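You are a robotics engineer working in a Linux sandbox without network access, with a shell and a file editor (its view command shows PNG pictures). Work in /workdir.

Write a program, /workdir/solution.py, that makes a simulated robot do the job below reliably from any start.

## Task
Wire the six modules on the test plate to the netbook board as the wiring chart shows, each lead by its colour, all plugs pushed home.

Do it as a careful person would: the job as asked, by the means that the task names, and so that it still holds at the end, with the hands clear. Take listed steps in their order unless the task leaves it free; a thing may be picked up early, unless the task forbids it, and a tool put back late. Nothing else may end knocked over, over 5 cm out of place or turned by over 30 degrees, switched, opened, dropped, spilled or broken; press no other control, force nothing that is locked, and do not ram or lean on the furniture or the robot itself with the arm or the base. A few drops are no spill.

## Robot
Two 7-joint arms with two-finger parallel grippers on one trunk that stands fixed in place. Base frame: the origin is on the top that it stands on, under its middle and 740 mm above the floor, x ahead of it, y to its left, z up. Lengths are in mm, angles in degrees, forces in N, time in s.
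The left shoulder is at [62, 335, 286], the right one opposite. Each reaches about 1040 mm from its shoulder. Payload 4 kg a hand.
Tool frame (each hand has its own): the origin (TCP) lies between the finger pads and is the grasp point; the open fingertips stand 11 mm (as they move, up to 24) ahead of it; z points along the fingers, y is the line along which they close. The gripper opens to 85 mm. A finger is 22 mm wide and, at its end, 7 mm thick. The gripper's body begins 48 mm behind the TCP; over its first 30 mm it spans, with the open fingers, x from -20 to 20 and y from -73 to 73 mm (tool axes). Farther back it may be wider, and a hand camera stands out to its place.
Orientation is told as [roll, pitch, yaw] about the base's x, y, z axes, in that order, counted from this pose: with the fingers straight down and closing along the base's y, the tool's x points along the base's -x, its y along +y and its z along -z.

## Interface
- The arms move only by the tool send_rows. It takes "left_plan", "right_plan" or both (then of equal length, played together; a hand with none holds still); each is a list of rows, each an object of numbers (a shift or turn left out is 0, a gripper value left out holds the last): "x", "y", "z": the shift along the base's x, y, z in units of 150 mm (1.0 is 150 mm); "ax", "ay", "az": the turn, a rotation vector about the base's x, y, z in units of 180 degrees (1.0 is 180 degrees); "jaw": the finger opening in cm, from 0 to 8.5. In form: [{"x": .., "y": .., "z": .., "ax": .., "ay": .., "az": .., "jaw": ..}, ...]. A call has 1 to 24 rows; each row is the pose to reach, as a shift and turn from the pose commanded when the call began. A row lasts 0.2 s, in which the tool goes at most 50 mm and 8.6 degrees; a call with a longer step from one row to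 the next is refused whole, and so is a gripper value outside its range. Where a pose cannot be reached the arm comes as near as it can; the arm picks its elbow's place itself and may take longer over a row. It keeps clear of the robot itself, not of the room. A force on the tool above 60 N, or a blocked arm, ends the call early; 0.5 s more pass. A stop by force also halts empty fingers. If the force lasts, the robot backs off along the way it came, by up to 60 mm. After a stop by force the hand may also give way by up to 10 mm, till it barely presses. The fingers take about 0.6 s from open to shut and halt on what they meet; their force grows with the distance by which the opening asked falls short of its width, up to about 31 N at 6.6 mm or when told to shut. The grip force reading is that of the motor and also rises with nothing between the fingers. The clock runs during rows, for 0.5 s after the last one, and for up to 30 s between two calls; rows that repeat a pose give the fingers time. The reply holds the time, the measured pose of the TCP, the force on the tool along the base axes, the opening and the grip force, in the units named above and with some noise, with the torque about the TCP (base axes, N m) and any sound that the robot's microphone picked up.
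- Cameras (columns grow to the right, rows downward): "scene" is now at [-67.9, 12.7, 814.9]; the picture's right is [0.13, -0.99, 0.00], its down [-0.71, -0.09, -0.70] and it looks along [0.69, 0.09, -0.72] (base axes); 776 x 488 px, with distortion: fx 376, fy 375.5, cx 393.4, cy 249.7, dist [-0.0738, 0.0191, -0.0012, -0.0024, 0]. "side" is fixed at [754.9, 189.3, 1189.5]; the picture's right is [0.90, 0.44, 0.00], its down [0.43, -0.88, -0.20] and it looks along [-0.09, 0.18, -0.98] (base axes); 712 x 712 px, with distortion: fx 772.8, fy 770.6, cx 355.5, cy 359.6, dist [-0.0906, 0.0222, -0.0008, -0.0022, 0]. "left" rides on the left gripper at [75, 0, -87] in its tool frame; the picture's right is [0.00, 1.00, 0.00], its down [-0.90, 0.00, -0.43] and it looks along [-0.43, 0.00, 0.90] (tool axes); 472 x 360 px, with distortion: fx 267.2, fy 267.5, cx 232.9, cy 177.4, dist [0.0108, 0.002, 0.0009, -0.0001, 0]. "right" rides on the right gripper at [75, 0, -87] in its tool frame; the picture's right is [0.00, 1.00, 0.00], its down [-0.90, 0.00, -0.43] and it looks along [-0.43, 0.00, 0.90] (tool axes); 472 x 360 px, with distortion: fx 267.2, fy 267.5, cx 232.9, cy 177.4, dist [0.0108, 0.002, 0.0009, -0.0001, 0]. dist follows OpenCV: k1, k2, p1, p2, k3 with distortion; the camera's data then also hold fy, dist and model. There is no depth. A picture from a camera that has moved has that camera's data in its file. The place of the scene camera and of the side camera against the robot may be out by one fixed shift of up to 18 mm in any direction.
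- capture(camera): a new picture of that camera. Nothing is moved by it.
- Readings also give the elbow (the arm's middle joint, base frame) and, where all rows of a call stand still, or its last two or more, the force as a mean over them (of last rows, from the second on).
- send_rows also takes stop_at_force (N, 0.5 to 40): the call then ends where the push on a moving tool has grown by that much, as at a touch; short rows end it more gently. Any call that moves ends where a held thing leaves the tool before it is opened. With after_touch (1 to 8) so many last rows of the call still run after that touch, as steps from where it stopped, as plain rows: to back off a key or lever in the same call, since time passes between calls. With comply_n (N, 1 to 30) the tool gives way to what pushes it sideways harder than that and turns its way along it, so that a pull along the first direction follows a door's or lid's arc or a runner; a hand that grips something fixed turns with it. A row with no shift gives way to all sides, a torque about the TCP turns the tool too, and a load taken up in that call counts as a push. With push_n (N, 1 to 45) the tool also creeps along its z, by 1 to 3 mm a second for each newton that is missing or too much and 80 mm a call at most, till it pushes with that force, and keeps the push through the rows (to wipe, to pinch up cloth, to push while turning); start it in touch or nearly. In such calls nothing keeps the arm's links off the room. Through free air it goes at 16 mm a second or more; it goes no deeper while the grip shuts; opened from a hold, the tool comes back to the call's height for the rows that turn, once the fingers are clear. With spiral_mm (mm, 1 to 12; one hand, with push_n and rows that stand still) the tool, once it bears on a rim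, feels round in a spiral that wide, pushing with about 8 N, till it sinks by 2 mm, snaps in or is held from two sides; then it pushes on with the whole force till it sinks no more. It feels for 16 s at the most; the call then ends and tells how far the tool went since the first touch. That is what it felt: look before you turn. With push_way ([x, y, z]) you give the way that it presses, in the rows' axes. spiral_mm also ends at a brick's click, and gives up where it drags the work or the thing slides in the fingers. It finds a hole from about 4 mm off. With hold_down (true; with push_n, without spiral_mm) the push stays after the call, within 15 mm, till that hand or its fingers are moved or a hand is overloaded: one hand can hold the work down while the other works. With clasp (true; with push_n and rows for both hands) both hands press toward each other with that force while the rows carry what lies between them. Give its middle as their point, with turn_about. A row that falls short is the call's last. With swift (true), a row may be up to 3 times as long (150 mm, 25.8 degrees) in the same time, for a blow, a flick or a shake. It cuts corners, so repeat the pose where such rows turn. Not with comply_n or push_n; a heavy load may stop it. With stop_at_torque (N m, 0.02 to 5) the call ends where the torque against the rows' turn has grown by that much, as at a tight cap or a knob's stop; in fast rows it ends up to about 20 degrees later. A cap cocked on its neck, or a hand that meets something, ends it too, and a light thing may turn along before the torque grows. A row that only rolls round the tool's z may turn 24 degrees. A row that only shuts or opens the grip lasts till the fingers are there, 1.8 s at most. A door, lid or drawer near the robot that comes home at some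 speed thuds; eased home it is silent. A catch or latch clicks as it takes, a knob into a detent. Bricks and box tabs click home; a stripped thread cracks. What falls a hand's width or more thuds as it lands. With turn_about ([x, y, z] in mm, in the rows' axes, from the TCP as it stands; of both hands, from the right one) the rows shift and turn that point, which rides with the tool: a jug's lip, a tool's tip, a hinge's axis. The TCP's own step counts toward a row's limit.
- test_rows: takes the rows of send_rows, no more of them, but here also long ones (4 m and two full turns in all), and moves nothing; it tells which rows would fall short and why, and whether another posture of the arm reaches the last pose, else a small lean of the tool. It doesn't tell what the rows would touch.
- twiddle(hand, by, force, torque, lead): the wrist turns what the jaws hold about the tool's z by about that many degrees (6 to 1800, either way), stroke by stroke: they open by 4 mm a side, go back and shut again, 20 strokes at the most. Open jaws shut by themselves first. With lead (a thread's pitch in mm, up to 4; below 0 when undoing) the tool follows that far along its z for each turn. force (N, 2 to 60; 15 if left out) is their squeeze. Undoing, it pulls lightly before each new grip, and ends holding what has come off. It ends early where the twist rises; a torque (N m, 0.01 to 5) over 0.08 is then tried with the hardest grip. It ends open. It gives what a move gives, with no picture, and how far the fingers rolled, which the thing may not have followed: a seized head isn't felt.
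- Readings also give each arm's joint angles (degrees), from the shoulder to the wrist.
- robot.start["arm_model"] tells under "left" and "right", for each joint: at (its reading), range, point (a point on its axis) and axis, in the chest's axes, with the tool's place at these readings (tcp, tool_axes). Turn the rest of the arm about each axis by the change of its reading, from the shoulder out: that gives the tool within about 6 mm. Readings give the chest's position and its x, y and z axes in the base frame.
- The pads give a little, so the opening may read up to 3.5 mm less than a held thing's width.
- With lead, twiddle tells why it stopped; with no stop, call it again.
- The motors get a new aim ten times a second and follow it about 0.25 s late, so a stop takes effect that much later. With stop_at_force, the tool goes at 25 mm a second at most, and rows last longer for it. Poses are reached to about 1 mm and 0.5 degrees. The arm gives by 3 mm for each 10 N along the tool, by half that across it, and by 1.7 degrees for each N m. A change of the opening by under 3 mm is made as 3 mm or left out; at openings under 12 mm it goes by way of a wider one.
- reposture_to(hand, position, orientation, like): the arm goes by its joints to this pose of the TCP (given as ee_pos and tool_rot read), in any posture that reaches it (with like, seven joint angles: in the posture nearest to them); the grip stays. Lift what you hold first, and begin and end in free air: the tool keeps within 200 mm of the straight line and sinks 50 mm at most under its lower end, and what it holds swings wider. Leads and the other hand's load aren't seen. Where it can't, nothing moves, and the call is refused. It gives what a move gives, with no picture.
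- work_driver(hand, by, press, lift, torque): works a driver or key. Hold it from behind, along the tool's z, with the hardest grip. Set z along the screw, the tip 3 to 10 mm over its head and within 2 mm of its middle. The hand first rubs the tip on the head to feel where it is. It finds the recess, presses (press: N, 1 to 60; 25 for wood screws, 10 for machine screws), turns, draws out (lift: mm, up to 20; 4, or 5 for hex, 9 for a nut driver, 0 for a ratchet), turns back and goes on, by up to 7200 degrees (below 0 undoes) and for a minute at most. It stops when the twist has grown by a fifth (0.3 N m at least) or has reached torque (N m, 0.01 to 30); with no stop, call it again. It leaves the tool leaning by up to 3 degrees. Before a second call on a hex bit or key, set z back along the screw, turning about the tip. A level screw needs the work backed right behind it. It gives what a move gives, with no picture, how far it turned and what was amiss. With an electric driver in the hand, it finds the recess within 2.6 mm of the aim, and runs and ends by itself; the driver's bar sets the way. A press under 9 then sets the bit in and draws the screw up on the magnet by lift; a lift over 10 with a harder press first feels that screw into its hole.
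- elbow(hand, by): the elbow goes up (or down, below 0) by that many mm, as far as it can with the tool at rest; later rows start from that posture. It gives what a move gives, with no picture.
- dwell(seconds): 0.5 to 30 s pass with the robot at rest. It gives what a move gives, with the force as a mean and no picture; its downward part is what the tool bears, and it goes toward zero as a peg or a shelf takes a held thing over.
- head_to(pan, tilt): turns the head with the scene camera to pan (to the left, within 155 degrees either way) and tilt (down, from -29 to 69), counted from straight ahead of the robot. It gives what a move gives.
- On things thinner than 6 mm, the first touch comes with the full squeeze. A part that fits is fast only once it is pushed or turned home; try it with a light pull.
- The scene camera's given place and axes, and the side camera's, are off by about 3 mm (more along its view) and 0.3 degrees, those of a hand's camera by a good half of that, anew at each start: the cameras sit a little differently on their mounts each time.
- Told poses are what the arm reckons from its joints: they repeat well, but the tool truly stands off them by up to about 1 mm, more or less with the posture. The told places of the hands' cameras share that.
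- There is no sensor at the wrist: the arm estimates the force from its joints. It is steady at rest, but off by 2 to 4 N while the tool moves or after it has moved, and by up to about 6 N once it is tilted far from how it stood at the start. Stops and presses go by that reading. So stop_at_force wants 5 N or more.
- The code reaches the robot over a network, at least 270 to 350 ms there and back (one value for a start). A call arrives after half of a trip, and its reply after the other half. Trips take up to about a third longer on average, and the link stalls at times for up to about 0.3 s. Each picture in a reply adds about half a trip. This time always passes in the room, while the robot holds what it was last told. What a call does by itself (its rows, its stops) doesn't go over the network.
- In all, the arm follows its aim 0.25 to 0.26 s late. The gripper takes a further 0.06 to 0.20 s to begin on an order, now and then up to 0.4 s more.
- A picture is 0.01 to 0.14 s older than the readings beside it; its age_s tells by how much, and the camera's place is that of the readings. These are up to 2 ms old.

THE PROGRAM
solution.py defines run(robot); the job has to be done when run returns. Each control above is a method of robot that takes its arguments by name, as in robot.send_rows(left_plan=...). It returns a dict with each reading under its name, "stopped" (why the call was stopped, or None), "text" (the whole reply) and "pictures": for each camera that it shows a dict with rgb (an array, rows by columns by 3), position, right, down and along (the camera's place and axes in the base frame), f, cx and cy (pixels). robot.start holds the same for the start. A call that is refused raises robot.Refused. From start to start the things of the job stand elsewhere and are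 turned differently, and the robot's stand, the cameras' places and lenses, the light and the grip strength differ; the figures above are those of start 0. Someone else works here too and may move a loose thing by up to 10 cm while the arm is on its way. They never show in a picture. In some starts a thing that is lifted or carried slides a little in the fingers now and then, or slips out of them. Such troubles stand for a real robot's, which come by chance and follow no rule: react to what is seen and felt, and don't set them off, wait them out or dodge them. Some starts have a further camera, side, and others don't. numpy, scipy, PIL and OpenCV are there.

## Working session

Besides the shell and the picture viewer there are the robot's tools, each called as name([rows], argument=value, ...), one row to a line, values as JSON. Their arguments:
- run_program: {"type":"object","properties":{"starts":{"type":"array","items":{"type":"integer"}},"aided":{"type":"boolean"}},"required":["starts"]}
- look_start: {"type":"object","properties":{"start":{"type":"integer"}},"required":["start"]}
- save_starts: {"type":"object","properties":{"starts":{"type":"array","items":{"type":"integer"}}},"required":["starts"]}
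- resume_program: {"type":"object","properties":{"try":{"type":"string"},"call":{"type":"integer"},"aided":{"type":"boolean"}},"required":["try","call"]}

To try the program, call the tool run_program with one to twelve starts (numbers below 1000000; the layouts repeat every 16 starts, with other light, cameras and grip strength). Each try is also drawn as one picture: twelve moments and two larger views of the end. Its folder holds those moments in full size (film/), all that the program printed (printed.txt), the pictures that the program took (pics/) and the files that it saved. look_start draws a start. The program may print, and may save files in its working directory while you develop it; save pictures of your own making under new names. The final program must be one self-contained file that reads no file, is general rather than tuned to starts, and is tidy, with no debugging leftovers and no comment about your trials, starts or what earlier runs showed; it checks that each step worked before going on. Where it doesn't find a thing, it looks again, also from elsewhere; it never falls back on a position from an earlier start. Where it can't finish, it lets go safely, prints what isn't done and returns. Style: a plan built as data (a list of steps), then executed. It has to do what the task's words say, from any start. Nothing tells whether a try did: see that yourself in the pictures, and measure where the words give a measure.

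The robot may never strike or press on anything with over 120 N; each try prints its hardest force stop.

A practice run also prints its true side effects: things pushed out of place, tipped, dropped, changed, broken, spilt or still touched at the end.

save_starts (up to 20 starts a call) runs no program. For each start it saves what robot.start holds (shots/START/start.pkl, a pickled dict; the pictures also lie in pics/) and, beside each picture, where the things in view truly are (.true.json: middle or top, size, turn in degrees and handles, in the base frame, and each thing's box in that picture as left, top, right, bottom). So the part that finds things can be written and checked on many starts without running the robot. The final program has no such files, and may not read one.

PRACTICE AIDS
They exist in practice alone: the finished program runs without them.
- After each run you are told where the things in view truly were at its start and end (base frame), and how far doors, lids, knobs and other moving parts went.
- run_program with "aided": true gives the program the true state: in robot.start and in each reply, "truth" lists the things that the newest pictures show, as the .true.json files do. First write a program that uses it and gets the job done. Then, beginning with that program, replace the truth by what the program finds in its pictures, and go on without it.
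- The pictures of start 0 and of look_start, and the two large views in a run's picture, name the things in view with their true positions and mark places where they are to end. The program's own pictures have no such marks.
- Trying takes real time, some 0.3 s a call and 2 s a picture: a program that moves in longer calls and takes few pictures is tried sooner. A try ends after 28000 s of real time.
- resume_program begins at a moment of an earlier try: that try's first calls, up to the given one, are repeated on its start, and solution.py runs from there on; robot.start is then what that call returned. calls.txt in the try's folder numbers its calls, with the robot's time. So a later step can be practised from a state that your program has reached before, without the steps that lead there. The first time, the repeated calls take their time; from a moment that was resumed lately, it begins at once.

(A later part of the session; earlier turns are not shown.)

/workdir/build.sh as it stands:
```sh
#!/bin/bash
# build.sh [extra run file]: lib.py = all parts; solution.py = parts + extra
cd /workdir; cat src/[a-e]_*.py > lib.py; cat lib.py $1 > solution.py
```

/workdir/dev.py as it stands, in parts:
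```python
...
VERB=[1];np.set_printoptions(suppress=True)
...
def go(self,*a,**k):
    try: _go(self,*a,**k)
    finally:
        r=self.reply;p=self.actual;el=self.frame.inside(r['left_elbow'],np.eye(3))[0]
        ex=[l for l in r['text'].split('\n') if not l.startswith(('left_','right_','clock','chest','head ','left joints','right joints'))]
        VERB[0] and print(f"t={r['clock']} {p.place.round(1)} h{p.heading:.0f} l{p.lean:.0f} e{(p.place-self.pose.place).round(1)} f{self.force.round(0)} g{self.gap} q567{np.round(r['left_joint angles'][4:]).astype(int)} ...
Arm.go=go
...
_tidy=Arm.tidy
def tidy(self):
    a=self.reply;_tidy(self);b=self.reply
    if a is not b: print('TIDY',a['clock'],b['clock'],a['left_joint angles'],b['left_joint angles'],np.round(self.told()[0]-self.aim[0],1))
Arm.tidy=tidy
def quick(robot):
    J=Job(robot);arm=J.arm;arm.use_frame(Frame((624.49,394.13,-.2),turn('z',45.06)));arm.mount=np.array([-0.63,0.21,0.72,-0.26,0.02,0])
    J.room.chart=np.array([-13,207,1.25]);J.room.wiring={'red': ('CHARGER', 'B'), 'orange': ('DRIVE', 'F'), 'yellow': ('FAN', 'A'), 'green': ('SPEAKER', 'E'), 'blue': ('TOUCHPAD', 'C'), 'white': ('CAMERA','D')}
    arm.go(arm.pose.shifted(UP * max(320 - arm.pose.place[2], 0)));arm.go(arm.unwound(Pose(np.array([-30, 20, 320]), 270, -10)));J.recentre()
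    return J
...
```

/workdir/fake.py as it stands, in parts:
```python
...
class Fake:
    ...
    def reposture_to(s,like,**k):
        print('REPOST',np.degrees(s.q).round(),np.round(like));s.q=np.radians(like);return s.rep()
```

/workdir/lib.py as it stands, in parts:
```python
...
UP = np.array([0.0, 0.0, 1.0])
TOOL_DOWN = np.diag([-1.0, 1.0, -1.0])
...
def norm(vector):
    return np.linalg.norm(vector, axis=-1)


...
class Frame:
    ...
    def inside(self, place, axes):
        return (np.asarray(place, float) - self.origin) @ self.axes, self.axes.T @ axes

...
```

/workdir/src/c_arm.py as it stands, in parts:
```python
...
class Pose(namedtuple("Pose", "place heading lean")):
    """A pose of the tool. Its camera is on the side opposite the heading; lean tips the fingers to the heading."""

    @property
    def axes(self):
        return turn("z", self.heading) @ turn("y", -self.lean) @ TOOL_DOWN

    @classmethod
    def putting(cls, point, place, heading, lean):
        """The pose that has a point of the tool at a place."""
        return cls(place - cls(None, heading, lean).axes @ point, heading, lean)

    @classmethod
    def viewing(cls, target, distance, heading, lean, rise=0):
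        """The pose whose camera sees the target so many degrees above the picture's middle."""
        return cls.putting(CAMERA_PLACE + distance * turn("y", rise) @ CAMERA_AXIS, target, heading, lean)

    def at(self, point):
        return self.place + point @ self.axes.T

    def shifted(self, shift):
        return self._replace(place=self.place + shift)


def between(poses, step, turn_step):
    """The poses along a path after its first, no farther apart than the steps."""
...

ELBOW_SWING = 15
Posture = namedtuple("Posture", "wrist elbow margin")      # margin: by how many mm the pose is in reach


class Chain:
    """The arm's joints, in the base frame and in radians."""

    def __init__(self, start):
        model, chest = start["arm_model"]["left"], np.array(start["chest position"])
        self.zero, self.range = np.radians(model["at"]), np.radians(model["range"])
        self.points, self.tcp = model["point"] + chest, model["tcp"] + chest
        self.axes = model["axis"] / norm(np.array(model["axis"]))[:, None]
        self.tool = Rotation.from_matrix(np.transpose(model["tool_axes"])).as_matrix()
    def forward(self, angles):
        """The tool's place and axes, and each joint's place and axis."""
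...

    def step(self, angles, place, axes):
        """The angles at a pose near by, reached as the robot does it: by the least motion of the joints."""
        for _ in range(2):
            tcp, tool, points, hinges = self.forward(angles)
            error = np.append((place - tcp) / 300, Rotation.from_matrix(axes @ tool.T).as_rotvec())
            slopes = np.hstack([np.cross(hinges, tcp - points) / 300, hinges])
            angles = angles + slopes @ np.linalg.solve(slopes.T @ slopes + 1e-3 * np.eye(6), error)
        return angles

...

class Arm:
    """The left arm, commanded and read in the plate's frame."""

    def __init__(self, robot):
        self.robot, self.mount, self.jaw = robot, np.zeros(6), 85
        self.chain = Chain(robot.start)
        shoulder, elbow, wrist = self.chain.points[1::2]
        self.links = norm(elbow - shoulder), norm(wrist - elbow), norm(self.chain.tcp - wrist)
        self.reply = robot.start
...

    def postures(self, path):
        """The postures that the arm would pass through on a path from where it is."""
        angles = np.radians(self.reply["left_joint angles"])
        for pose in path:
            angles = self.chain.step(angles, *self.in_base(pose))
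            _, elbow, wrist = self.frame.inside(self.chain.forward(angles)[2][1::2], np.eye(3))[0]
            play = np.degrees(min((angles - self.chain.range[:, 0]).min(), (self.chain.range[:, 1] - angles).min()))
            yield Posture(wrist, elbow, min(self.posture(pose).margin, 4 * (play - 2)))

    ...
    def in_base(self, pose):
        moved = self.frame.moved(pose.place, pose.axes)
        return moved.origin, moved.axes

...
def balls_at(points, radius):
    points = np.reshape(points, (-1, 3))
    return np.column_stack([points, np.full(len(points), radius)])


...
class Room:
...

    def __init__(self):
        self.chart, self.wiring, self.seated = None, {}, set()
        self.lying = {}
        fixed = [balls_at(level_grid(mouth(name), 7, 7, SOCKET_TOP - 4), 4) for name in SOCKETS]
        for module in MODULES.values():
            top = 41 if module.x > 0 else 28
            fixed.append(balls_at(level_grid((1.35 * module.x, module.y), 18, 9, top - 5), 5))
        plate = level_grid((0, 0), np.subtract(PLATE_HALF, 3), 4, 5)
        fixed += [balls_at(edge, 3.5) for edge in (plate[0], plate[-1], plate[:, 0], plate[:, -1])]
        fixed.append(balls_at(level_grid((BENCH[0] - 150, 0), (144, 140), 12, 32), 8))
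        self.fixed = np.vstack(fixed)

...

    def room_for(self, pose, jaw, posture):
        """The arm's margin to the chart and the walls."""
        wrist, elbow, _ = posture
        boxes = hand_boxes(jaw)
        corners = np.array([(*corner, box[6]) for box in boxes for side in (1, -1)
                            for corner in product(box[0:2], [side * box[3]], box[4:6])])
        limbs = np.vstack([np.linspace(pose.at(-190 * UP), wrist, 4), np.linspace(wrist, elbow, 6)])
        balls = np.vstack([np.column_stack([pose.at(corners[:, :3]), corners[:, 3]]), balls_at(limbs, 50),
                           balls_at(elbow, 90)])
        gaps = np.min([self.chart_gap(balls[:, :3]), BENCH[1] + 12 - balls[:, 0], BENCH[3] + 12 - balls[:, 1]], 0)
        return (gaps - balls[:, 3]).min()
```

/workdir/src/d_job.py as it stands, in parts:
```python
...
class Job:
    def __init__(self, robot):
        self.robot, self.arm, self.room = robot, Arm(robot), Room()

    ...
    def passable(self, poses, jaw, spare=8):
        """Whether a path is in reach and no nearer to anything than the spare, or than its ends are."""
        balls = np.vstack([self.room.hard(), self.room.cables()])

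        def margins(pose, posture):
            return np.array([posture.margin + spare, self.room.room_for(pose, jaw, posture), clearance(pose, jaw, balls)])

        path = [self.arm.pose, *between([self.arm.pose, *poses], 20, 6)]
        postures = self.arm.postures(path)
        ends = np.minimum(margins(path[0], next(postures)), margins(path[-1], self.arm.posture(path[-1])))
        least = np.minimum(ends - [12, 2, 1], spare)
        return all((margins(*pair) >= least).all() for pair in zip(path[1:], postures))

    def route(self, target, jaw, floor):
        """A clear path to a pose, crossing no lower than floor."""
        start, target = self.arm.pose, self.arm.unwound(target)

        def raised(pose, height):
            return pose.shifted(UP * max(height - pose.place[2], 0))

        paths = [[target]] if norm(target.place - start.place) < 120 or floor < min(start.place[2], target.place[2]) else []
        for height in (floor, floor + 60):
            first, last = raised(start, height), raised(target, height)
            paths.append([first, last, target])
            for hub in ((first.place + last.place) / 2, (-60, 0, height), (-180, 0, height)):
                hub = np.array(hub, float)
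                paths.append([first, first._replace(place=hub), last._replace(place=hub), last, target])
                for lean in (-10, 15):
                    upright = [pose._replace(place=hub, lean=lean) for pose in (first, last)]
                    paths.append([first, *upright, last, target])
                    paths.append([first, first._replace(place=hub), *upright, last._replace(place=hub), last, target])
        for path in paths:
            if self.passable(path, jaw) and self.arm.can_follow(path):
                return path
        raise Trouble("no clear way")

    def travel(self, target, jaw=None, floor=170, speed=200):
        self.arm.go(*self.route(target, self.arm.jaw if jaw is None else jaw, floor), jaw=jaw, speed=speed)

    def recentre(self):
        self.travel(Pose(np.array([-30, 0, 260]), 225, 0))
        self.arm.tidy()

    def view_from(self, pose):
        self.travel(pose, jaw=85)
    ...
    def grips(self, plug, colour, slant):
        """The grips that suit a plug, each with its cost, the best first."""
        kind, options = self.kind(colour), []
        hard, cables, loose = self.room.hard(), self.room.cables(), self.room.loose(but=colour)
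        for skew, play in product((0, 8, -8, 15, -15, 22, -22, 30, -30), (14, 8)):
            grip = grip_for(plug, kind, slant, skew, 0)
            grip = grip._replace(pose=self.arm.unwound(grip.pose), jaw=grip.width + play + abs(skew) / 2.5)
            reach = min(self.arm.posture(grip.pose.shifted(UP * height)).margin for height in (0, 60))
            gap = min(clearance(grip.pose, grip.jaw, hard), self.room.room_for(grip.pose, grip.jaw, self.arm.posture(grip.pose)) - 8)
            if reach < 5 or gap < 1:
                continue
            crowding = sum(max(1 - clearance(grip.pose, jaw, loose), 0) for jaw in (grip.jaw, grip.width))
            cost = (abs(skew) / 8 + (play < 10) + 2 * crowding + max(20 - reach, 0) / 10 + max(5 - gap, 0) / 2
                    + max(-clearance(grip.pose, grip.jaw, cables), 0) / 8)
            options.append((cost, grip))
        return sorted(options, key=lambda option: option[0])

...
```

run_program(starts=[1], aided=true)

```text
start 1: the program crashed; ended at 194 s after 119 calls; force stops 0; side effects: trial chart is still touched; picture: runs/015_start1/film.png
truly, at the start (base frame, mm): white lead middle [830.0, 602.0, 2.0]; white plug middle [899.0, 490.0, 5.0], turned 32.0 degrees; white plug middle [760.0, 714.0, 5.0], turned 32.0 degrees; green lead middle [368.0, 246.0, 2.0]; green plug middle [470.0, 159.0, 6.0], turned 50.0 degrees; green plug middle [265.0, 332.0, 6.0], turned 50.0 degrees; blue lead middle [774.0, 559.0, 2.0]; blue plug middle [868.0, 467.0, 5.0], turned 46.0 degrees; blue plug middle [680.0, 650.0, 5.0], turned 46.0 degrees; yellow lead middle [489.0, 249.0, 2.0]; yellow plug middle [578.0, 152.0, 6.0], turned 43.0 degrees; yellow plug middle [399.0, 346.0, 6.0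], turned 43.0 degrees; orange lead middle [406.0, 256.0, 2.0]; orange plug middle [505.0, 169.0, 5.0], turned 49.0 degrees; orange plug middle [306.0, 342.0, 5.0], turned 49.0 degrees; red lead middle [730.0, 660.0, 2.0]
truly, at the end (base frame, mm): white lead middle [830.0, 602.0, 2.0]; white plug middle [899.0, 490.0, 5.0], turned 32.0 degrees; white plug middle [760.0, 714.0, 5.0], turned 32.0 degrees; green lead middle [368.0, 246.0, 2.0]; green plug middle [470.0, 159.0, 6.0], turned 50.0 degrees; green plug middle [265.0, 332.0, 6.0], turned 50.0 degrees; blue lead middle [774.0, 559.0, 2.0]; blue plug middle [868.0, 467.0, 5.0], turned 46.0 degrees; blue plug middle [680.0, 650.0, 5.0], turned 46.0 degrees; yellow lead middle [489.0, 249.0, 2.0]; yellow plug middle [578.0, 152.0, 6.0], turned 43.0 degrees; yellow plug middle [399.0, 346.0, 6.0], turned 43.0 degrees; orange lead middle [732.0, 395.0, 34.0]; orange plug middle [755.0, 277.0, 5.0], turned 2.0 degrees; orange plug middle [695.0, 465.0, 38.0], turned 46.0 degrees; red lead middle [730.0, 660.0, 2.0]
.5 sunk 4.0 of 10.4 [-4.2  2.9 12. ] [0.1 0. ] False
t=168.6 [100.4  18.1  62.9] h270 l33 e[0.  0.2 7.6] f[-4.  3. 12.] g16.7 q567[-39  45 -79] el20/276 
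   push 17.0 sunk 5.8 of 10.4 [-4.7  3.2 12.9] [0.2 0.4] False
t=169.7 [100.2  17.9  60. ] h270 l32 e[-0.2  0.   7.2] f[-3.  2. 11.] g16.7 q567[-40  44 -79] el20/275  heard: snap
   push 19.5 sunk 8.7 of 10.4 [-4.   2.6 11.9] [0.2 0.2] True
t=170.9 [100.2  18.   59.6] h270 l33 e[ 0.   0.1 -0.4] f[ 1. -1.  0.] g16.7 q567[-40  44 -79] el21/276 
t=172.7 [100.2  18.   59.6] h270 l33 e[ 0.   0.1 -0.4] f[ 1. -0. -1.] g30.7 q567[-40  44 -79] el21/276 
t=174.7 [100.   49.9 110.2] h270 l32 e[-0.2 -0.2 -0.4] f[1. 0. 0.] g30.7 q567[-38  50 -80] el17/296 
in  [   9. -175.    5.] r197 b243 yaw-43 tilt89
t=180.9 [ -48.4 -108.9  175.6] h130 l-25 e[-0.1 -0.4  0.2] f[ 1.  1. -1.] g85.2 q567[ 20  30 -16] el29/215 
[(array([  13., -171.,    5.]), -133, np.int64(0))]
t=186.0 [  71.3 -147.    75.3] h55 l-50 e[-0.4  0.  -1.1] f[ 0. -2. -0.] g85.2 q567[19 83 93] el63/243 
t=194.2 [ 23.6 -99.7  86. ] h55 l-49 e[0. 0. 0.] f[-0. -1. -0.] g85.2 q567[19 68 89] el139/341  the left upper arm leant on something, up to 55 N hardest press of base, trunk or arm so far: 55 N
Traceback (most recent call last):
  File "solution.py", line 1026, in run
    g,p=J.pick(plugs,col,40);J.note('picked',col,('left','side'));s2='F';az2=270
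        ~~~~~~^^^^^^^^^^^^^^
  File "solution.py", line 919, in pick
    plug = self.measure(plug, colour, grip)
  File "solution.py", line 881, in measure
    views = [self.view_from(middle.shifted(side * way(plug.heading + 90))) for side in (35, -35)]
             ~~~~~~~~~~~~~~^^^^^^^^^^^^^^^^^^^^^^^^^^^^^^^^^^^^^^^^^^^^^^^
  File "solution.py", line 822, in view_from
    self.travel(pose, jaw=85)
    ~~~~~~~~~~~^^^^^^^^^^^^^^
  File "solution.py", line 815, in travel
    self.arm.go(*self.route(target, self.arm.jaw if jaw is None else jaw, floor), jaw=jaw, speed=speed)
    ~~~~~~~~~~~^^^^^^^^^^^^^^^^^^^^^^^^^^^^^^^^^^^^^^^^^^^^^^^^^^^^^^^^^^^^^^^^^^^^^^^^^^^^^^^^^^^^^^^^
  File "solution.py", line 968, in go
    try: _go(self,*a,**k)
         ~~~^^^^^^^^^^^^^
  File "solution.py", line 621, in go
    raise Trouble(self.reply["stopped"] or "the arm fell short")
<run_path>.Trouble: the arm fell short
```

```bash
cd /workdir && cut -c1-170 runs/015*/printed.txt | sed -n 5,52p; tail -4 runs/015*/calls.txt | cut -c1-600
```

```text
   fit orange [-261.5  183.4    5.8] [93.9  3.  -0.7] 0.04
   grip 1.0 skew -8 jaw 34.2
== C 305 290 hang  [  83. -178.   27.] r212 b303 yaw19 tilt3
laid  [  76. -167.    7.] r199 b303 yaw36 tilt72
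over  [  75. -166.    6.] r198 b303 yaw39 tilt82
== C 305 270 hang  [  75. -184.   25.] r213 b300 yaw-1 tilt2
laid  [  64. -170.    6.] r195 b299 yaw37 tilt77
over  [  64. -169.    5.] r194 b300 yaw37 tilt89
== C 240 240 hang  [-108. -155.   24.] r173 b244 yaw-30 tilt7
laid  [-106. -145.    6.] r162 b243 yaw-27 tilt79
over  [-117. -164.    5.] r185 b243 yaw-46 tilt89
== C 240 270 hang  [-105. -162.   24.] r178 b246 yaw-2 tilt4
laid  [ -95. -147.    6.] r160 b247 yaw-31 tilt79
over  [-100. -163.    5.] r177 b247 yaw-53 tilt90
== DRIVE 232 232 hang  [ -27. -170.   24.] r212 b233 yaw-39 tilt4
laid  [ -15. -159.    6.] r196 b234 yaw-35 tilt80
over  [ -14. -159.    5.] r196 b234 yaw-44 tilt84
== DRIVE 232 232 hang  [ -24. -164.   23.] r206 b233 yaw-39 tilt6
laid  [ -16. -154.    7.] r193 b233 yaw-35 tilt75
over  [ -15. -154.    5.] r192 b233 yaw-45 tilt86
== DRIVE 232 270 hang  [ -11. -176.   24.] r208 b238 yaw-2 tilt3
laid  [  -4. -164.    6.] r195 b238 yaw-41 tilt78
over  [  -3. -164.    5.] r194 b238 yaw-41 tilt88
== DRIVE 240 250 hang  [  16. -160.   24.] r181 b242 yaw-22 tilt4
laid  [  28. -145.    6.] r162 b244 yaw-29 tilt78
over  [  17. -162.    5.] r182 b243 yaw-36 tilt84
t=157.8 [99.9 16.6 71.3] h270 l32 e[-0.1 -0.8 -0.5] f[ 1.  0. -1.] g17.1 q567[-39  46 -80] el18/273 
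t=159.2 [100.1  17.6  71.3] h270 l32 e[-0.2 -0.6 -1. ] f[ 1. -0. -1.] g17.1 q567[-39  46 -80] el18/274 
t=160.6 [100.2  17.6  72.4] h270 l32 e[-0.2 -0.4 -0.4] f[ 1. -0. -1.] g17.1 q567[-39  46 -80] el18/274 
t=162.0 [100.1  17.5  72.4] h270 l32 e[-0.3 -0.3  0.1] f[ 1. -0. -1.] g17.1 q567[-39  46 -80] el18/274 
  NOTE hover left 
t=163.8 [100.5  17.6  67.3] h270 l32 e[ 0.1 -0.3  2. ] f[-1.  1.  4.] g16.7 q567[-39  45 -80] el18/274 
   push 7.0 sunk 1.5 of 10.4 [-1.5  1.1  4.4] [0.3 0.1] False
t=165.0 [100.3  17.8  66.3] h270 l32 e[-0.1 -0.1  3.5] f[-2.  1.  6.] g16.7 q567[-39  45 -80] el19/275 
   push 9.5 sunk 2.4 of 10.4 [-2.6  1.6  7.3] [0.1 0.2] False
t=166.2 [100.3  17.8  65.9] h270 l32 e[-0.1 -0.1  5.6] f[-3.  2.  9.] g16.7 q567[-39  45 -80] el19/275 
   push 12.0 sunk 2.8 of 10.4 [-3.7  2.3 10. ] [0.1 0.2] False
t=167.4 [100.3  17.8  64.7] h270 l33 e[-0.1 -0.1  6.9] f[-3.  3. 11.] g16.7 q567[-39  45 -79] el20/276 
   push 14.5 sunk 4.0 of 10.4 [-4.2  2.9 12. ] [0.1 0. ] False
t=168.6 [100.4  18.1  62.9] h270 l33 e[0.  0.2 7.6] f[-4.  3. 12.] g16.7 q567[-39  45 -79] el20/276 
   push 17.0 sunk 5.8 of 10.4 [-4.7  3.2 12.9] [0.2 0.4] False
t=169.7 [100.2  17.9  60. ] h270 l32 e[-0.2  0.   7.2] f[-3.  2. 11.] g16.7 q567[-40  44 -79] el20/275  heard: snap
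   push 19.5 sunk 8.7 of 10.4 [-4.   2.6 11.9] [0.2 0.2] True
t=170.9 [100.2  18.   59.6] h270 l33 e[ 0.   0.1 -0.4] f[ 1. -1.  0.] g16.7 q567[-40  44 -79] el21/276 
t=172.7 [100.2  18.   59.6] h270 l33 e[ 0.   0.1 -0.4] f[ 1. -0. -1.] g30.7 q567[-40  44 -79] el21/276 
t=174.7 [100.   49.9 110.2] h270 l32 e[-0.2 -0.2 -0.4] f[1. 0. 0.] g30.7 q567[-38  50 -80] el17/296 
in  [   9. -175.    5.] r197 b243 yaw-43 tilt89
t=180.9 [ -48.4 -108.9  175.6] h130 l-25 e[-0.1 -0.4  0.2] f[ 1.  1. -1.] g85.2 q567[ 20  30 -16] el29/215 
116 186.3 s capture
117 187.4 s test_rows
118 190.8 s send_rows
119 194.2 s send_rows
```

View /workdir/runs/015_start1/film.png

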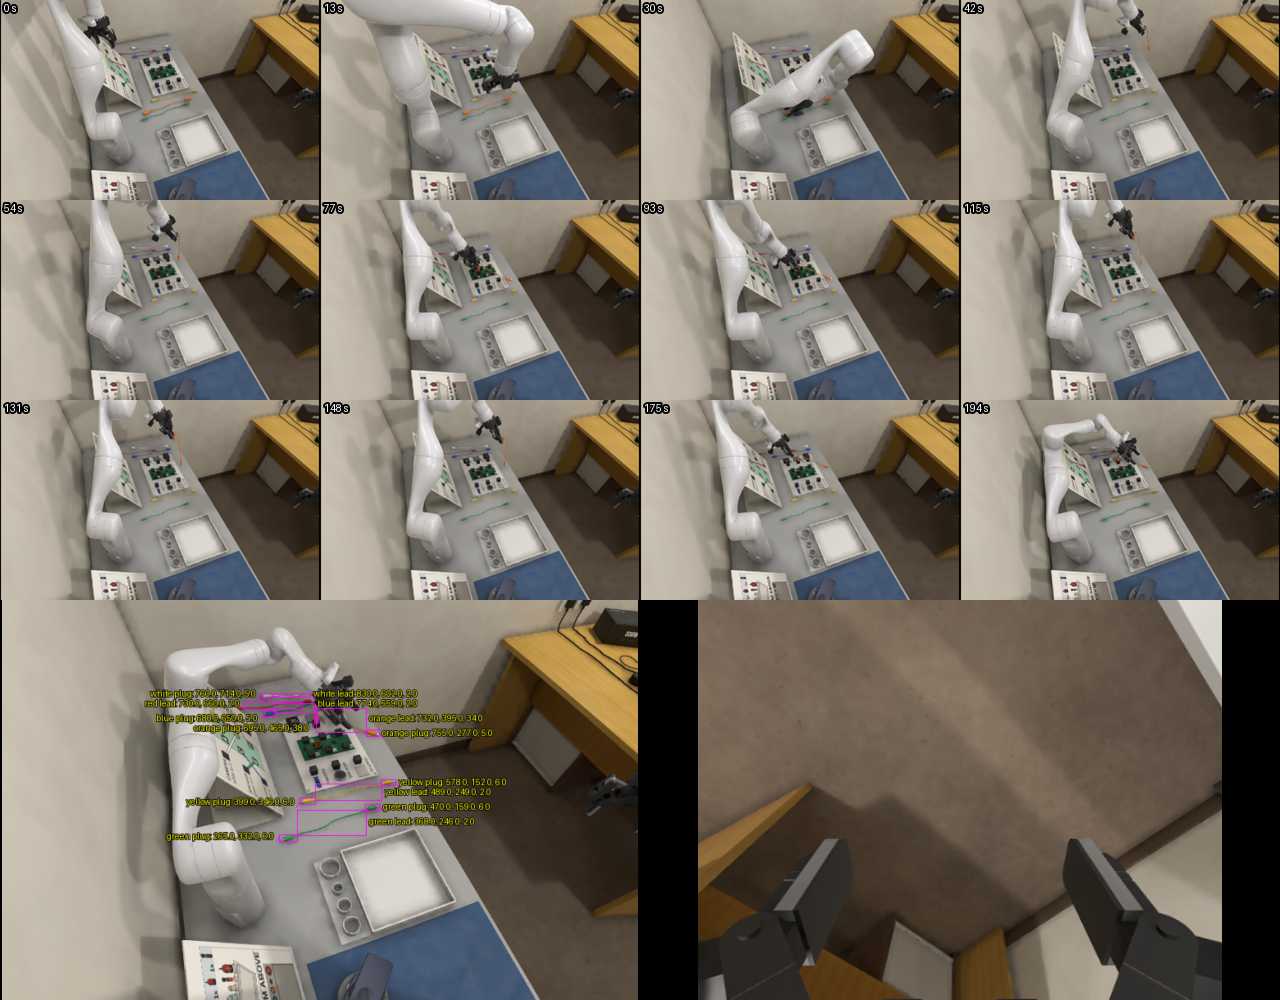

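```bash
cd /workdir
python3 - <<'EOF'
s=open('src/c_arm.py').read()
a=s.index("ELBOW_SWING = 15");b=s.index("class Chain")
s=s[:a]+'''Posture = namedtuple("Posture", "wrist elbow margin")      # margin: by how many mm the pose is in reach
SWING_BEST, SWING_RANGE = 18, (-6, 48)                      # the elbow's swing from the top toward the front


'''+s[b:]
a=s.index("    def step(");b=s.index("class Arm")
s=s[:a]+'''    def step(self, angles, place, axes, elbow=None):
        """The angles at a pose near by, reached as the robot does it: by the least motion of the joints."""
        for _ in range(3 if elbow is None else 40):
            tcp, tool, points, hinges = self.forward(angles)
            error = np.append((place - tcp) / 300, Rotation.from_matrix(axes @ tool.T).as_rotvec())
            slopes = np.hstack([np.cross(hinges, tcp - points) / 300, hinges])
            if elbow is not None:
                error = np.append(error, (elbow - points[3]) / 1500)
                slopes = np.hstack([slopes, np.cross(hinges, points[3] - points) * (np.arange(7) < 3)[:, None] / 1500])
            change = np.linalg.solve(slopes @ slopes.T + 1e-3 * np.eye(7), slopes @ error)
            angles = np.clip(angles + change / max(1, abs(change).max() / 0.3), *self.range.T)
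        return angles


'''+s[b:]
a=s.index("    def postures(");b=s.index("    @property\n    def actual")
s=s[:a]+'''    def swing(self, angles):
        """The wrist, the elbow, its swing toward the front, and where it is best kept."""
        shoulder, elbow, wrist = self.chain.forward(angles)[2][1::2]
        out = (wrist - shoulder) / norm(wrist - shoulder)
        up, upper = UP - out * out[2], elbow - shoulder
        swing = np.degrees(np.arctan2(np.cross(up, upper) @ out, up @ upper))
        return wrist, elbow, swing, shoulder + Rotation.from_rotvec(out * (SWING_BEST - swing), degrees=True).apply(upper)

    def foresee(self, path):
        """The postures along a path from here; None stands where the elbow has to be brought back first."""
        angles, last = np.radians(self.reply["left_joint angles"]), self.pose
        for pose in path:
            ahead = self.chain.step(angles, *self.in_base(pose))
            if not SWING_RANGE[0] < self.swing(ahead)[2] < SWING_RANGE[1]:
                angles = self.chain.step(angles, *self.in_base(last), elbow=self.swing(angles)[3])
                ahead = self.chain.step(angles, *self.in_base(pose))
                yield last, None
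            angles, last = ahead, pose
            wrist, elbow = self.frame.inside(self.swing(angles)[:2], np.eye(3))[0]
            play = np.degrees(abs(angles[:, None] - self.chain.range).min())
            yield pose, Posture(wrist, elbow, min(self.posture(pose).margin, 4 * (play - 2)))

    def tidy(self, afresh=False):
        """Swings the elbow back to its best place; afresh, it also unwinds the wrist."""
        now = np.radians(self.reply["left_joint angles"])
        start = np.radians([0, 35, 20, 70, -10, 80, 150 - self.pose.heading]) if afresh else now
        angles = self.chain.step(start, *self.aim, elbow=self.swing(now)[3])
        if np.degrees(abs(angles - now)).max() > 10:
            place, axes = self.aim
            turned = Rotation.from_matrix(axes @ TOOL_DOWN).as_euler("xyz", degrees=True)
            self.reply = self.robot.reposture_to(hand="left", position=place.tolist(), orientation=turned.tolist(),
                                                 like=np.degrees(angles).tolist())

    def steer(self, poses, speed=200, jaw=None):
        """Moves through the poses, and stops on the way where the elbow would stray."""
        leg = []
        for pose, posture in list(self.foresee(list(between([self.pose, *poses], speed / 5.01, min(speed / 23, 7.9))))):
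            if posture:
                leg.append(pose)
                continue
            if leg:
                self.go(*leg, speed=speed, jaw=jaw)
            self.tidy()
            leg = []
        self.go(*leg, speed=speed, jaw=jaw)

'''+s[b:]
s=s.replace('''        wrist, elbow, _ = posture
''','''        wrist, elbow, _ = posture
''')
s=s.replace('''balls_at(limbs, 50),
                           balls_at(elbow, 90)])''','''balls_at(limbs, 50),
                           balls_at(np.linspace(elbow, self.shoulder, 8)[:-2], 75)])''')
s=s.replace('''    def __init__(self):
        self.chart, self.wiring''','''    def __init__(self):
        self.shoulder = None
        self.chart, self.wiring''')
open('src/c_arm.py','w').write(s)
s=open('src/d_job.py').read()
a=s.index("        path = [self.arm.pose, *between");b=s.index("    def route")
s=s[:a]+'''        ends = [margins(pose, self.arm.posture(pose)) for pose in (self.arm.pose, poses[-1])]
        least = np.minimum(np.min(ends, 0) - [1, 2, 1], spare)
        steps = self.arm.foresee(between([self.arm.pose, *poses], 25, 7))
        return all((margins(pose, posture) >= least).all() if posture else pose.place[2] > 110 for pose, posture in steps)

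'''+s[b:]
s=s.replace('''        self.arm.go(*self.route(target, self.arm.jaw if jaw is None else jaw, floor), jaw=jaw, speed=speed)
''','''        *high, target = self.route(target, self.arm.jaw if jaw is None else jaw, floor)
        if high:
            self.arm.steer(high, speed, jaw)
            if abs(self.arm.swing(np.radians(self.arm.reply["left_joint angles"]))[2] - SWING_BEST) > 14:
                self.arm.tidy()
        self.arm.steer([target], speed, jaw)
''')
s=s.replace("self.arm.tidy()\n\n    def view_from","self.arm.tidy(afresh=True)\n\n    def view_from")
s=s.replace("self.room.room_for(pose, jaw, posture)","self.room.room_for(pose, jaw, posture, self.arm.shoulder)").replace("self.arm.posture(grip.pose)) - 8","self.arm.posture(grip.pose), self.arm.shoulder) - 8")
open('src/d_job.py','w').write(s)
s=open('src/c_arm.py').read()
s=s.replace("        self.shoulder = None\n","").replace("np.linspace(elbow, self.shoulder, 8)","np.linspace(elbow, shoulder, 8)").replace("def room_for(self, pose, jaw, posture)","def room_for(self, pose, jaw, posture, shoulder)")
open('src/c_arm.py','w').write(s)
s=open('dev.py').read()
s=s.replace("def tidy(self):\n    a=self.reply;_tidy(self)","def tidy(self,**k):\n    a=self.reply;_tidy(self,**k)").replace("if a is not b: print('TIDY',a['clock'],b['clock'],a['left_joint angles'],b['left_joint angles']","if a is not b and VERB[0]: print('TIDY',a['clock'],b['clock'],np.round(a['left_joint angles']),np.round(b['left_joint angles'])")
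s=s.replace("el{(el-self.posture(p)[1])[1]:.0f}/{el[1]:.0f}","sw{self.swing(np.radians(r['left_joint angles']))[2]:.0f}")
open('dev.py','w').write(s)
s=open('fake.py').read()
s=s.replace("print('REPOST',np.degrees(s.q).round(),np.round(like));s.q=","print('      dev',norm(s.c.forward((s.q+np.radians(like))/2)[0]-s.c.forward(s.q)[0]).round(),'at z',s.p[2].round());s.q=")
open('fake.py','w').write(s)
EOF
./build.sh /dev/null
cat > k3.py <<'EOF'
from fake import *
import time
exec(open('dev.py').read())
r=Fake(1);J=quick(r);arm=J.arm
for x,y,h,l in ((10,-170,50,-50),(-120,-165,50,-50),(-260,-110,35,-50),(70,-168,120,-50),(285,5,160,-50),(290,-60,190,-50),(270,-170,150,-50)):
    print('=====',x,y,h);J.recentre();t=time.time()
    try:
        J.travel(Pose(np.array([x,y,60.]),h,l),jaw=40);print(round(time.time()-t,1))
    except Trouble as e: print(e)
EOF
python3 k3.py
```

```text
t=1.2 [ 19.6 300.1 320. ] h315 l0 e[0. 0. 0.] f[0. 0. 0.] g85 q567[  -4   81 -138] sw5  
t=3.8 [-30.  20. 320.] h270 l-10 e[ 0. -0.  0.] f[0. 0. 0.] g85 q567[   8   97 -133] sw-2  
t=5.4 [-30.  10. 290.] h248 l-5 e[-0. -0.  0.] f[0. 0. 0.] g85 q567[   9   85 -113] sw-5  
      dev 8.0 at z 290.0
TIDY 5.4 5.4 [  -6.   34.   -7.   62.    9.   85. -113.] [ 12.  35.  29.  63. -11.  86. -99.] [0. 0. 0.]
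t=7.0 [-30.   0. 260.] h225 l0 e[-0.  0.  0.] f[0. 0. 0.] g85 q567[-12  79 -77] sw13  
===== 10 -170 50
t=8.2 [-30.   0. 260.] h225 l0 e[-0.  0.  0.] f[0. 0. 0.] g85 q567[-12  79 -77] sw13  
t=12.0 [ -8.3 -92.1 211.2] h130 l-27 e[-0.  0.  0.] f[0. 0. 0.] g85 q567[ 2 32  4] sw-4  
      dev 18.0 at z 211.0
TIDY 12.0 12.0 [-5. 31. -6. 90.  2. 32.  4.] [ 20.  33.  33.  91. -36.  38.  33.] [0. 0. 0.]
t=14.8 [   6.7 -155.8  177.5] h65 l-46 e[0. 0. 0.] f[0. 0. 0.] g85 q567[-46  68 105] sw-5  
      dev 8.0 at z 177.0
TIDY 14.8 14.8 [-18.  55.  -4.  60. -46.  68. 105.] [ -6.  56.  23.  61. -67.  79. 112.] [0. 0. 0.]
t=16.2 [  10. -170.  170.] h50 l-50 e[-0.  0.  0.] f[0. 0. 0.] g85 q567[-65  95 110] sw16  
t=17.8 [  10. -170.   60.] h50 l-50 e[-0.  0.  0.] f[0. 0. 0.] g85 q567[-66  88 118] sw16  
0.4
===== -120 -165 50
t=22.4 [-15.  -63.8 226.2] h159 l-19 e[-0. -0.  0.] f[0. 0. 0.] g85 q567[-43  61   6] sw46  
      dev 19.0 at z 226.0
TIDY 22.4 22.4 [ 39.  45.  68.  83. -43.  61.   6.] [ 22.  34.  32.  82. -13.  51. -16.] [0. 0. 0.]
t=25.2 [-30.   0. 260.] h225 l0 e[-0.  0.  0.] f[0. 0. 0.] g85 q567[-26  83 -67] sw29  
t=26.4 [-30.   0. 260.] h225 l0 e[-0.  0.  0.] f[0. 0. 0.] g85 q567[-26  83 -67] sw29  
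      dev 2.0 at z 260.0
TIDY 26.4 26.4 [ 18.  39.  45.  69. -26.  83. -67.] [ 11.  36.  29.  68. -17.  80. -73.] [0. 0. 0.]
t=30.4 [-82.5 -96.2 207.5] h123 l-29 e[0. 0. 0.] f[0. 0. 0.] g85 q567[-4 24 11] sw-3  
      dev 21.0 at z 207.0
TIDY 30.4 30.4 [  1.  25.  -5. 102.  -4.  24.  11.] [ 30.  28.  38. 103. -46.  32.  47.] [0. 0. 0.]
t=33.4 [-120. -165.  170.] h50 l-50 e[-0.  0.  0.] f[0. 0. 0.] g85 q567[-55  73 122] sw1  
      dev 5.0 at z 170.0
TIDY 33.4 33.4 [ -8.  51.   3.  74. -55.  73. 122.] [  2.  52.  24.  75. -69.  83. 127.] [0. 0. 0.]
t=35.0 [-120. -165.   60.] h50 l-50 e[-0.  0.  0.] f[0. 0. 0.] g85 q567[-73  77 137] sw18  
0.3
===== -260 -110 35
t=39.6 [-63.8 -61.9 226.2] h159 l-19 e[-0.  0.  0.] f[0. 0. 0.] g85 q567[-44  60   6] sw48  
      dev 22.0 at z 226.0
TIDY 39.6 39.6 [ 48.  44.  73.  90. -44.  60.   6.] [ 30.  30.  35.  89. -11.  48. -20.] [0. 0. 0.]
t=42.4 [-30.   0. 260.] h225 l0 e[-0.  0.  0.] f[0. 0. 0.] g85 q567[-28  83 -66] sw31  
t=43.6 [-30.   0. 260.] h225 l0 e[-0.  0.  0.] f[0. 0. 0.] g85 q567[-28  83 -66] sw31  
      dev 3.0 at z 260.0
TIDY 43.6 43.6 [ 19.  39.  47.  69. -28.  83. -66.] [ 11.  36.  29.  68. -17.  80. -73.] [0. 0. 0.]
t=47.8 [-168.  -66.  206.] h111 l-30 e[0. 0. 0.] f[0. 0. 0.] g85 q567[-12  19  27] sw-6  
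      dev 33.0 at z 206.0
TIDY 47.8 47.8 [ -6.  18. -15. 115. -12.  19.  27.] [ 43.  21.  49. 117. -58.  32.  70.] [0. 0. 0.]
t=50.8 [-260. -110.  170.] h35 l-50 e[0. 0. 0.] f[0. 0. 0.] g85 q567[-63  81 142] sw15  
t=52.4 [-260. -110.   60.] h35 l-50 e[0. 0. 0.] f[0. 0. 0.] g85 q567[-68  75 153] sw15  
0.4
===== 70 -168 120
t=57.4 [-103.6  -35.2  231.2] h164 l-16 e[ 0. -0.  0.] f[0. 0. 0.] g85 q567[-39  61  -1] sw45  
      dev 19.0 at z 231.0
TIDY 57.4 57.4 [ 54.  40.  75.  95. -39.  61.  -1.] [ 36.  26.  39.  94. -10.  51. -26.] [0. 0. 0.]
t=60.0 [-30.   0. 260.] h225 l-0 e[-0.  0.  0.] f[0. 0. 0.] g85 q567[-29  84 -65] sw32  
      dev 3.0 at z 260.0
TIDY 60.0 60.0 [ 20.  39.  48.  69. -29.  84. -65.] [ 11.  36.  29.  68. -17.  80. -73.] [0. 0. 0.]
t=61.2 [-30.   0. 260.] h225 l-0 e[-0.  0.  0.] f[0. 0. 0.] g85 q567[-17  80 -73] sw18  
t=65.0 [  56.7 -145.6  182. ] h134 l-43 e[0. 0. 0.] f[0. 0. 0.] g85 q567[ 9  5 -7] sw-3  
      dev 36.0 at z 182.0
TIDY 65.0 65.0 [-3. 38. -3. 93.  9.  5. -7.] [ 17.  40.  29.  94. -79.  18.  70.] [0. 0. 0.]
t=66.4 [  70. -168.  170.] h120 l-50 e[-0.  0.  0.] f[0. 0. 0.] g85 q567[-103   25  111] sw10  
t=68.0 [  70. -168.   60.] h120 l-50 e[-0.  0.  0.] f[0. 0. 0.] g85 q567[-127   33  133] sw15  
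0.3
===== 285 5 160
t=70.8 [  30.  -100.8  206. ] h162 l-30 e[-0.  0.  0.] f[0. 0. 0.] g85 q567[-46  45   2] sw46  
      dev 24.0 at z 206.0
TIDY 70.8 70.8 [ 40.  49.  65.  84. -46.  45.   2.] [ 23.  38.  29.  84.  -5.  36. -27.] [0. 0. 0.]
t=73.6 [-30.   0. 260.] h225 l-0 e[-0.  0.  0.] f[0. 0. 0.] g85 q567[-23  82 -69] sw26  
t=74.8 [-30.   0. 260.] h225 l-0 e[-0.  0.  0.] f[0. 0. 0.] g85 q567[-23  82 -69] sw26  
      dev 1.0 at z 260.0
TIDY 74.8 74.8 [ 16.  38.  40.  68. -23.  82. -69.] [ 11.  36.  29.  68. -17.  80. -73.] [0. 0. 0.]
t=78.2 [285.   5. 170.] h160 l-50 e[ 0. -0.  0.] f[0. 0. 0.] g85 q567[  6   4 -16] sw6  
t=79.8 [285.   5.  60.] h160 l-50 e[ 0. -0.  0.] f[0. 0. 0.] g85 q567[  5  -8 -18] sw10  
0.1
===== 290 -60 190
t=83.6 [-30.   0. 260.] h225 l0 e[-0.  0.  0.] f[0. 0. 0.] g85 q567[-19  81 -72] sw20  
t=84.8 [-30.   0. 260.] h225 l0 e[-0.  0.  0.] f[0. 0. 0.] g85 q567[-19  81 -72] sw20  
t=87.8 [290. -60. 170.] h190 l-50 e[ 0. -0.  0.] f[0. 0. 0.] g85 q567[  2  42 -59] sw38  
      dev 7.0 at z 170.0
TIDY 87.8 87.8 [ 10.  68.  43.  45.   2.  42. -59.] [  4.  65.  21.  45.  29.  44. -71.] [0. 0. 0.]
t=89.4 [290. -60.  60.] h190 l-50 e[ 0. -0.  0.] f[0. 0. 0.] g85 q567[ 30  36 -80] sw23  
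0.2
===== 270 -170 150
t=92.8 [-30.   0. 260.] h225 l0 e[-0.  0.  0.] f[0. 0. 0.] g85 q567[ -3  78 -83] sw3  
      dev 4.0 at z 260.0
TIDY 92.8 92.8 [ -2.  34.   6.  68.  -3.  78. -83.] [ 11.  36.  29.  68. -17.  80. -73.] [0. 0. 0.]
t=94.0 [-30.   0. 260.] h225 l0 e[-0.  0.  0.] f[0. 0. 0.] g85 q567[-17  80 -73] sw18  
t=97.6 [ 270. -170.  170.] h150 l-50 e[0. 0. 0.] f[0. 0. 0.] g85 q567[  2  17 -13] sw7  
t=99.2 [ 270. -170.   60.] h150 l-50 e[0. 0. 0.] f[0. 0. 0.] g85 q567[  1   6 -15] sw9  
0.1
```

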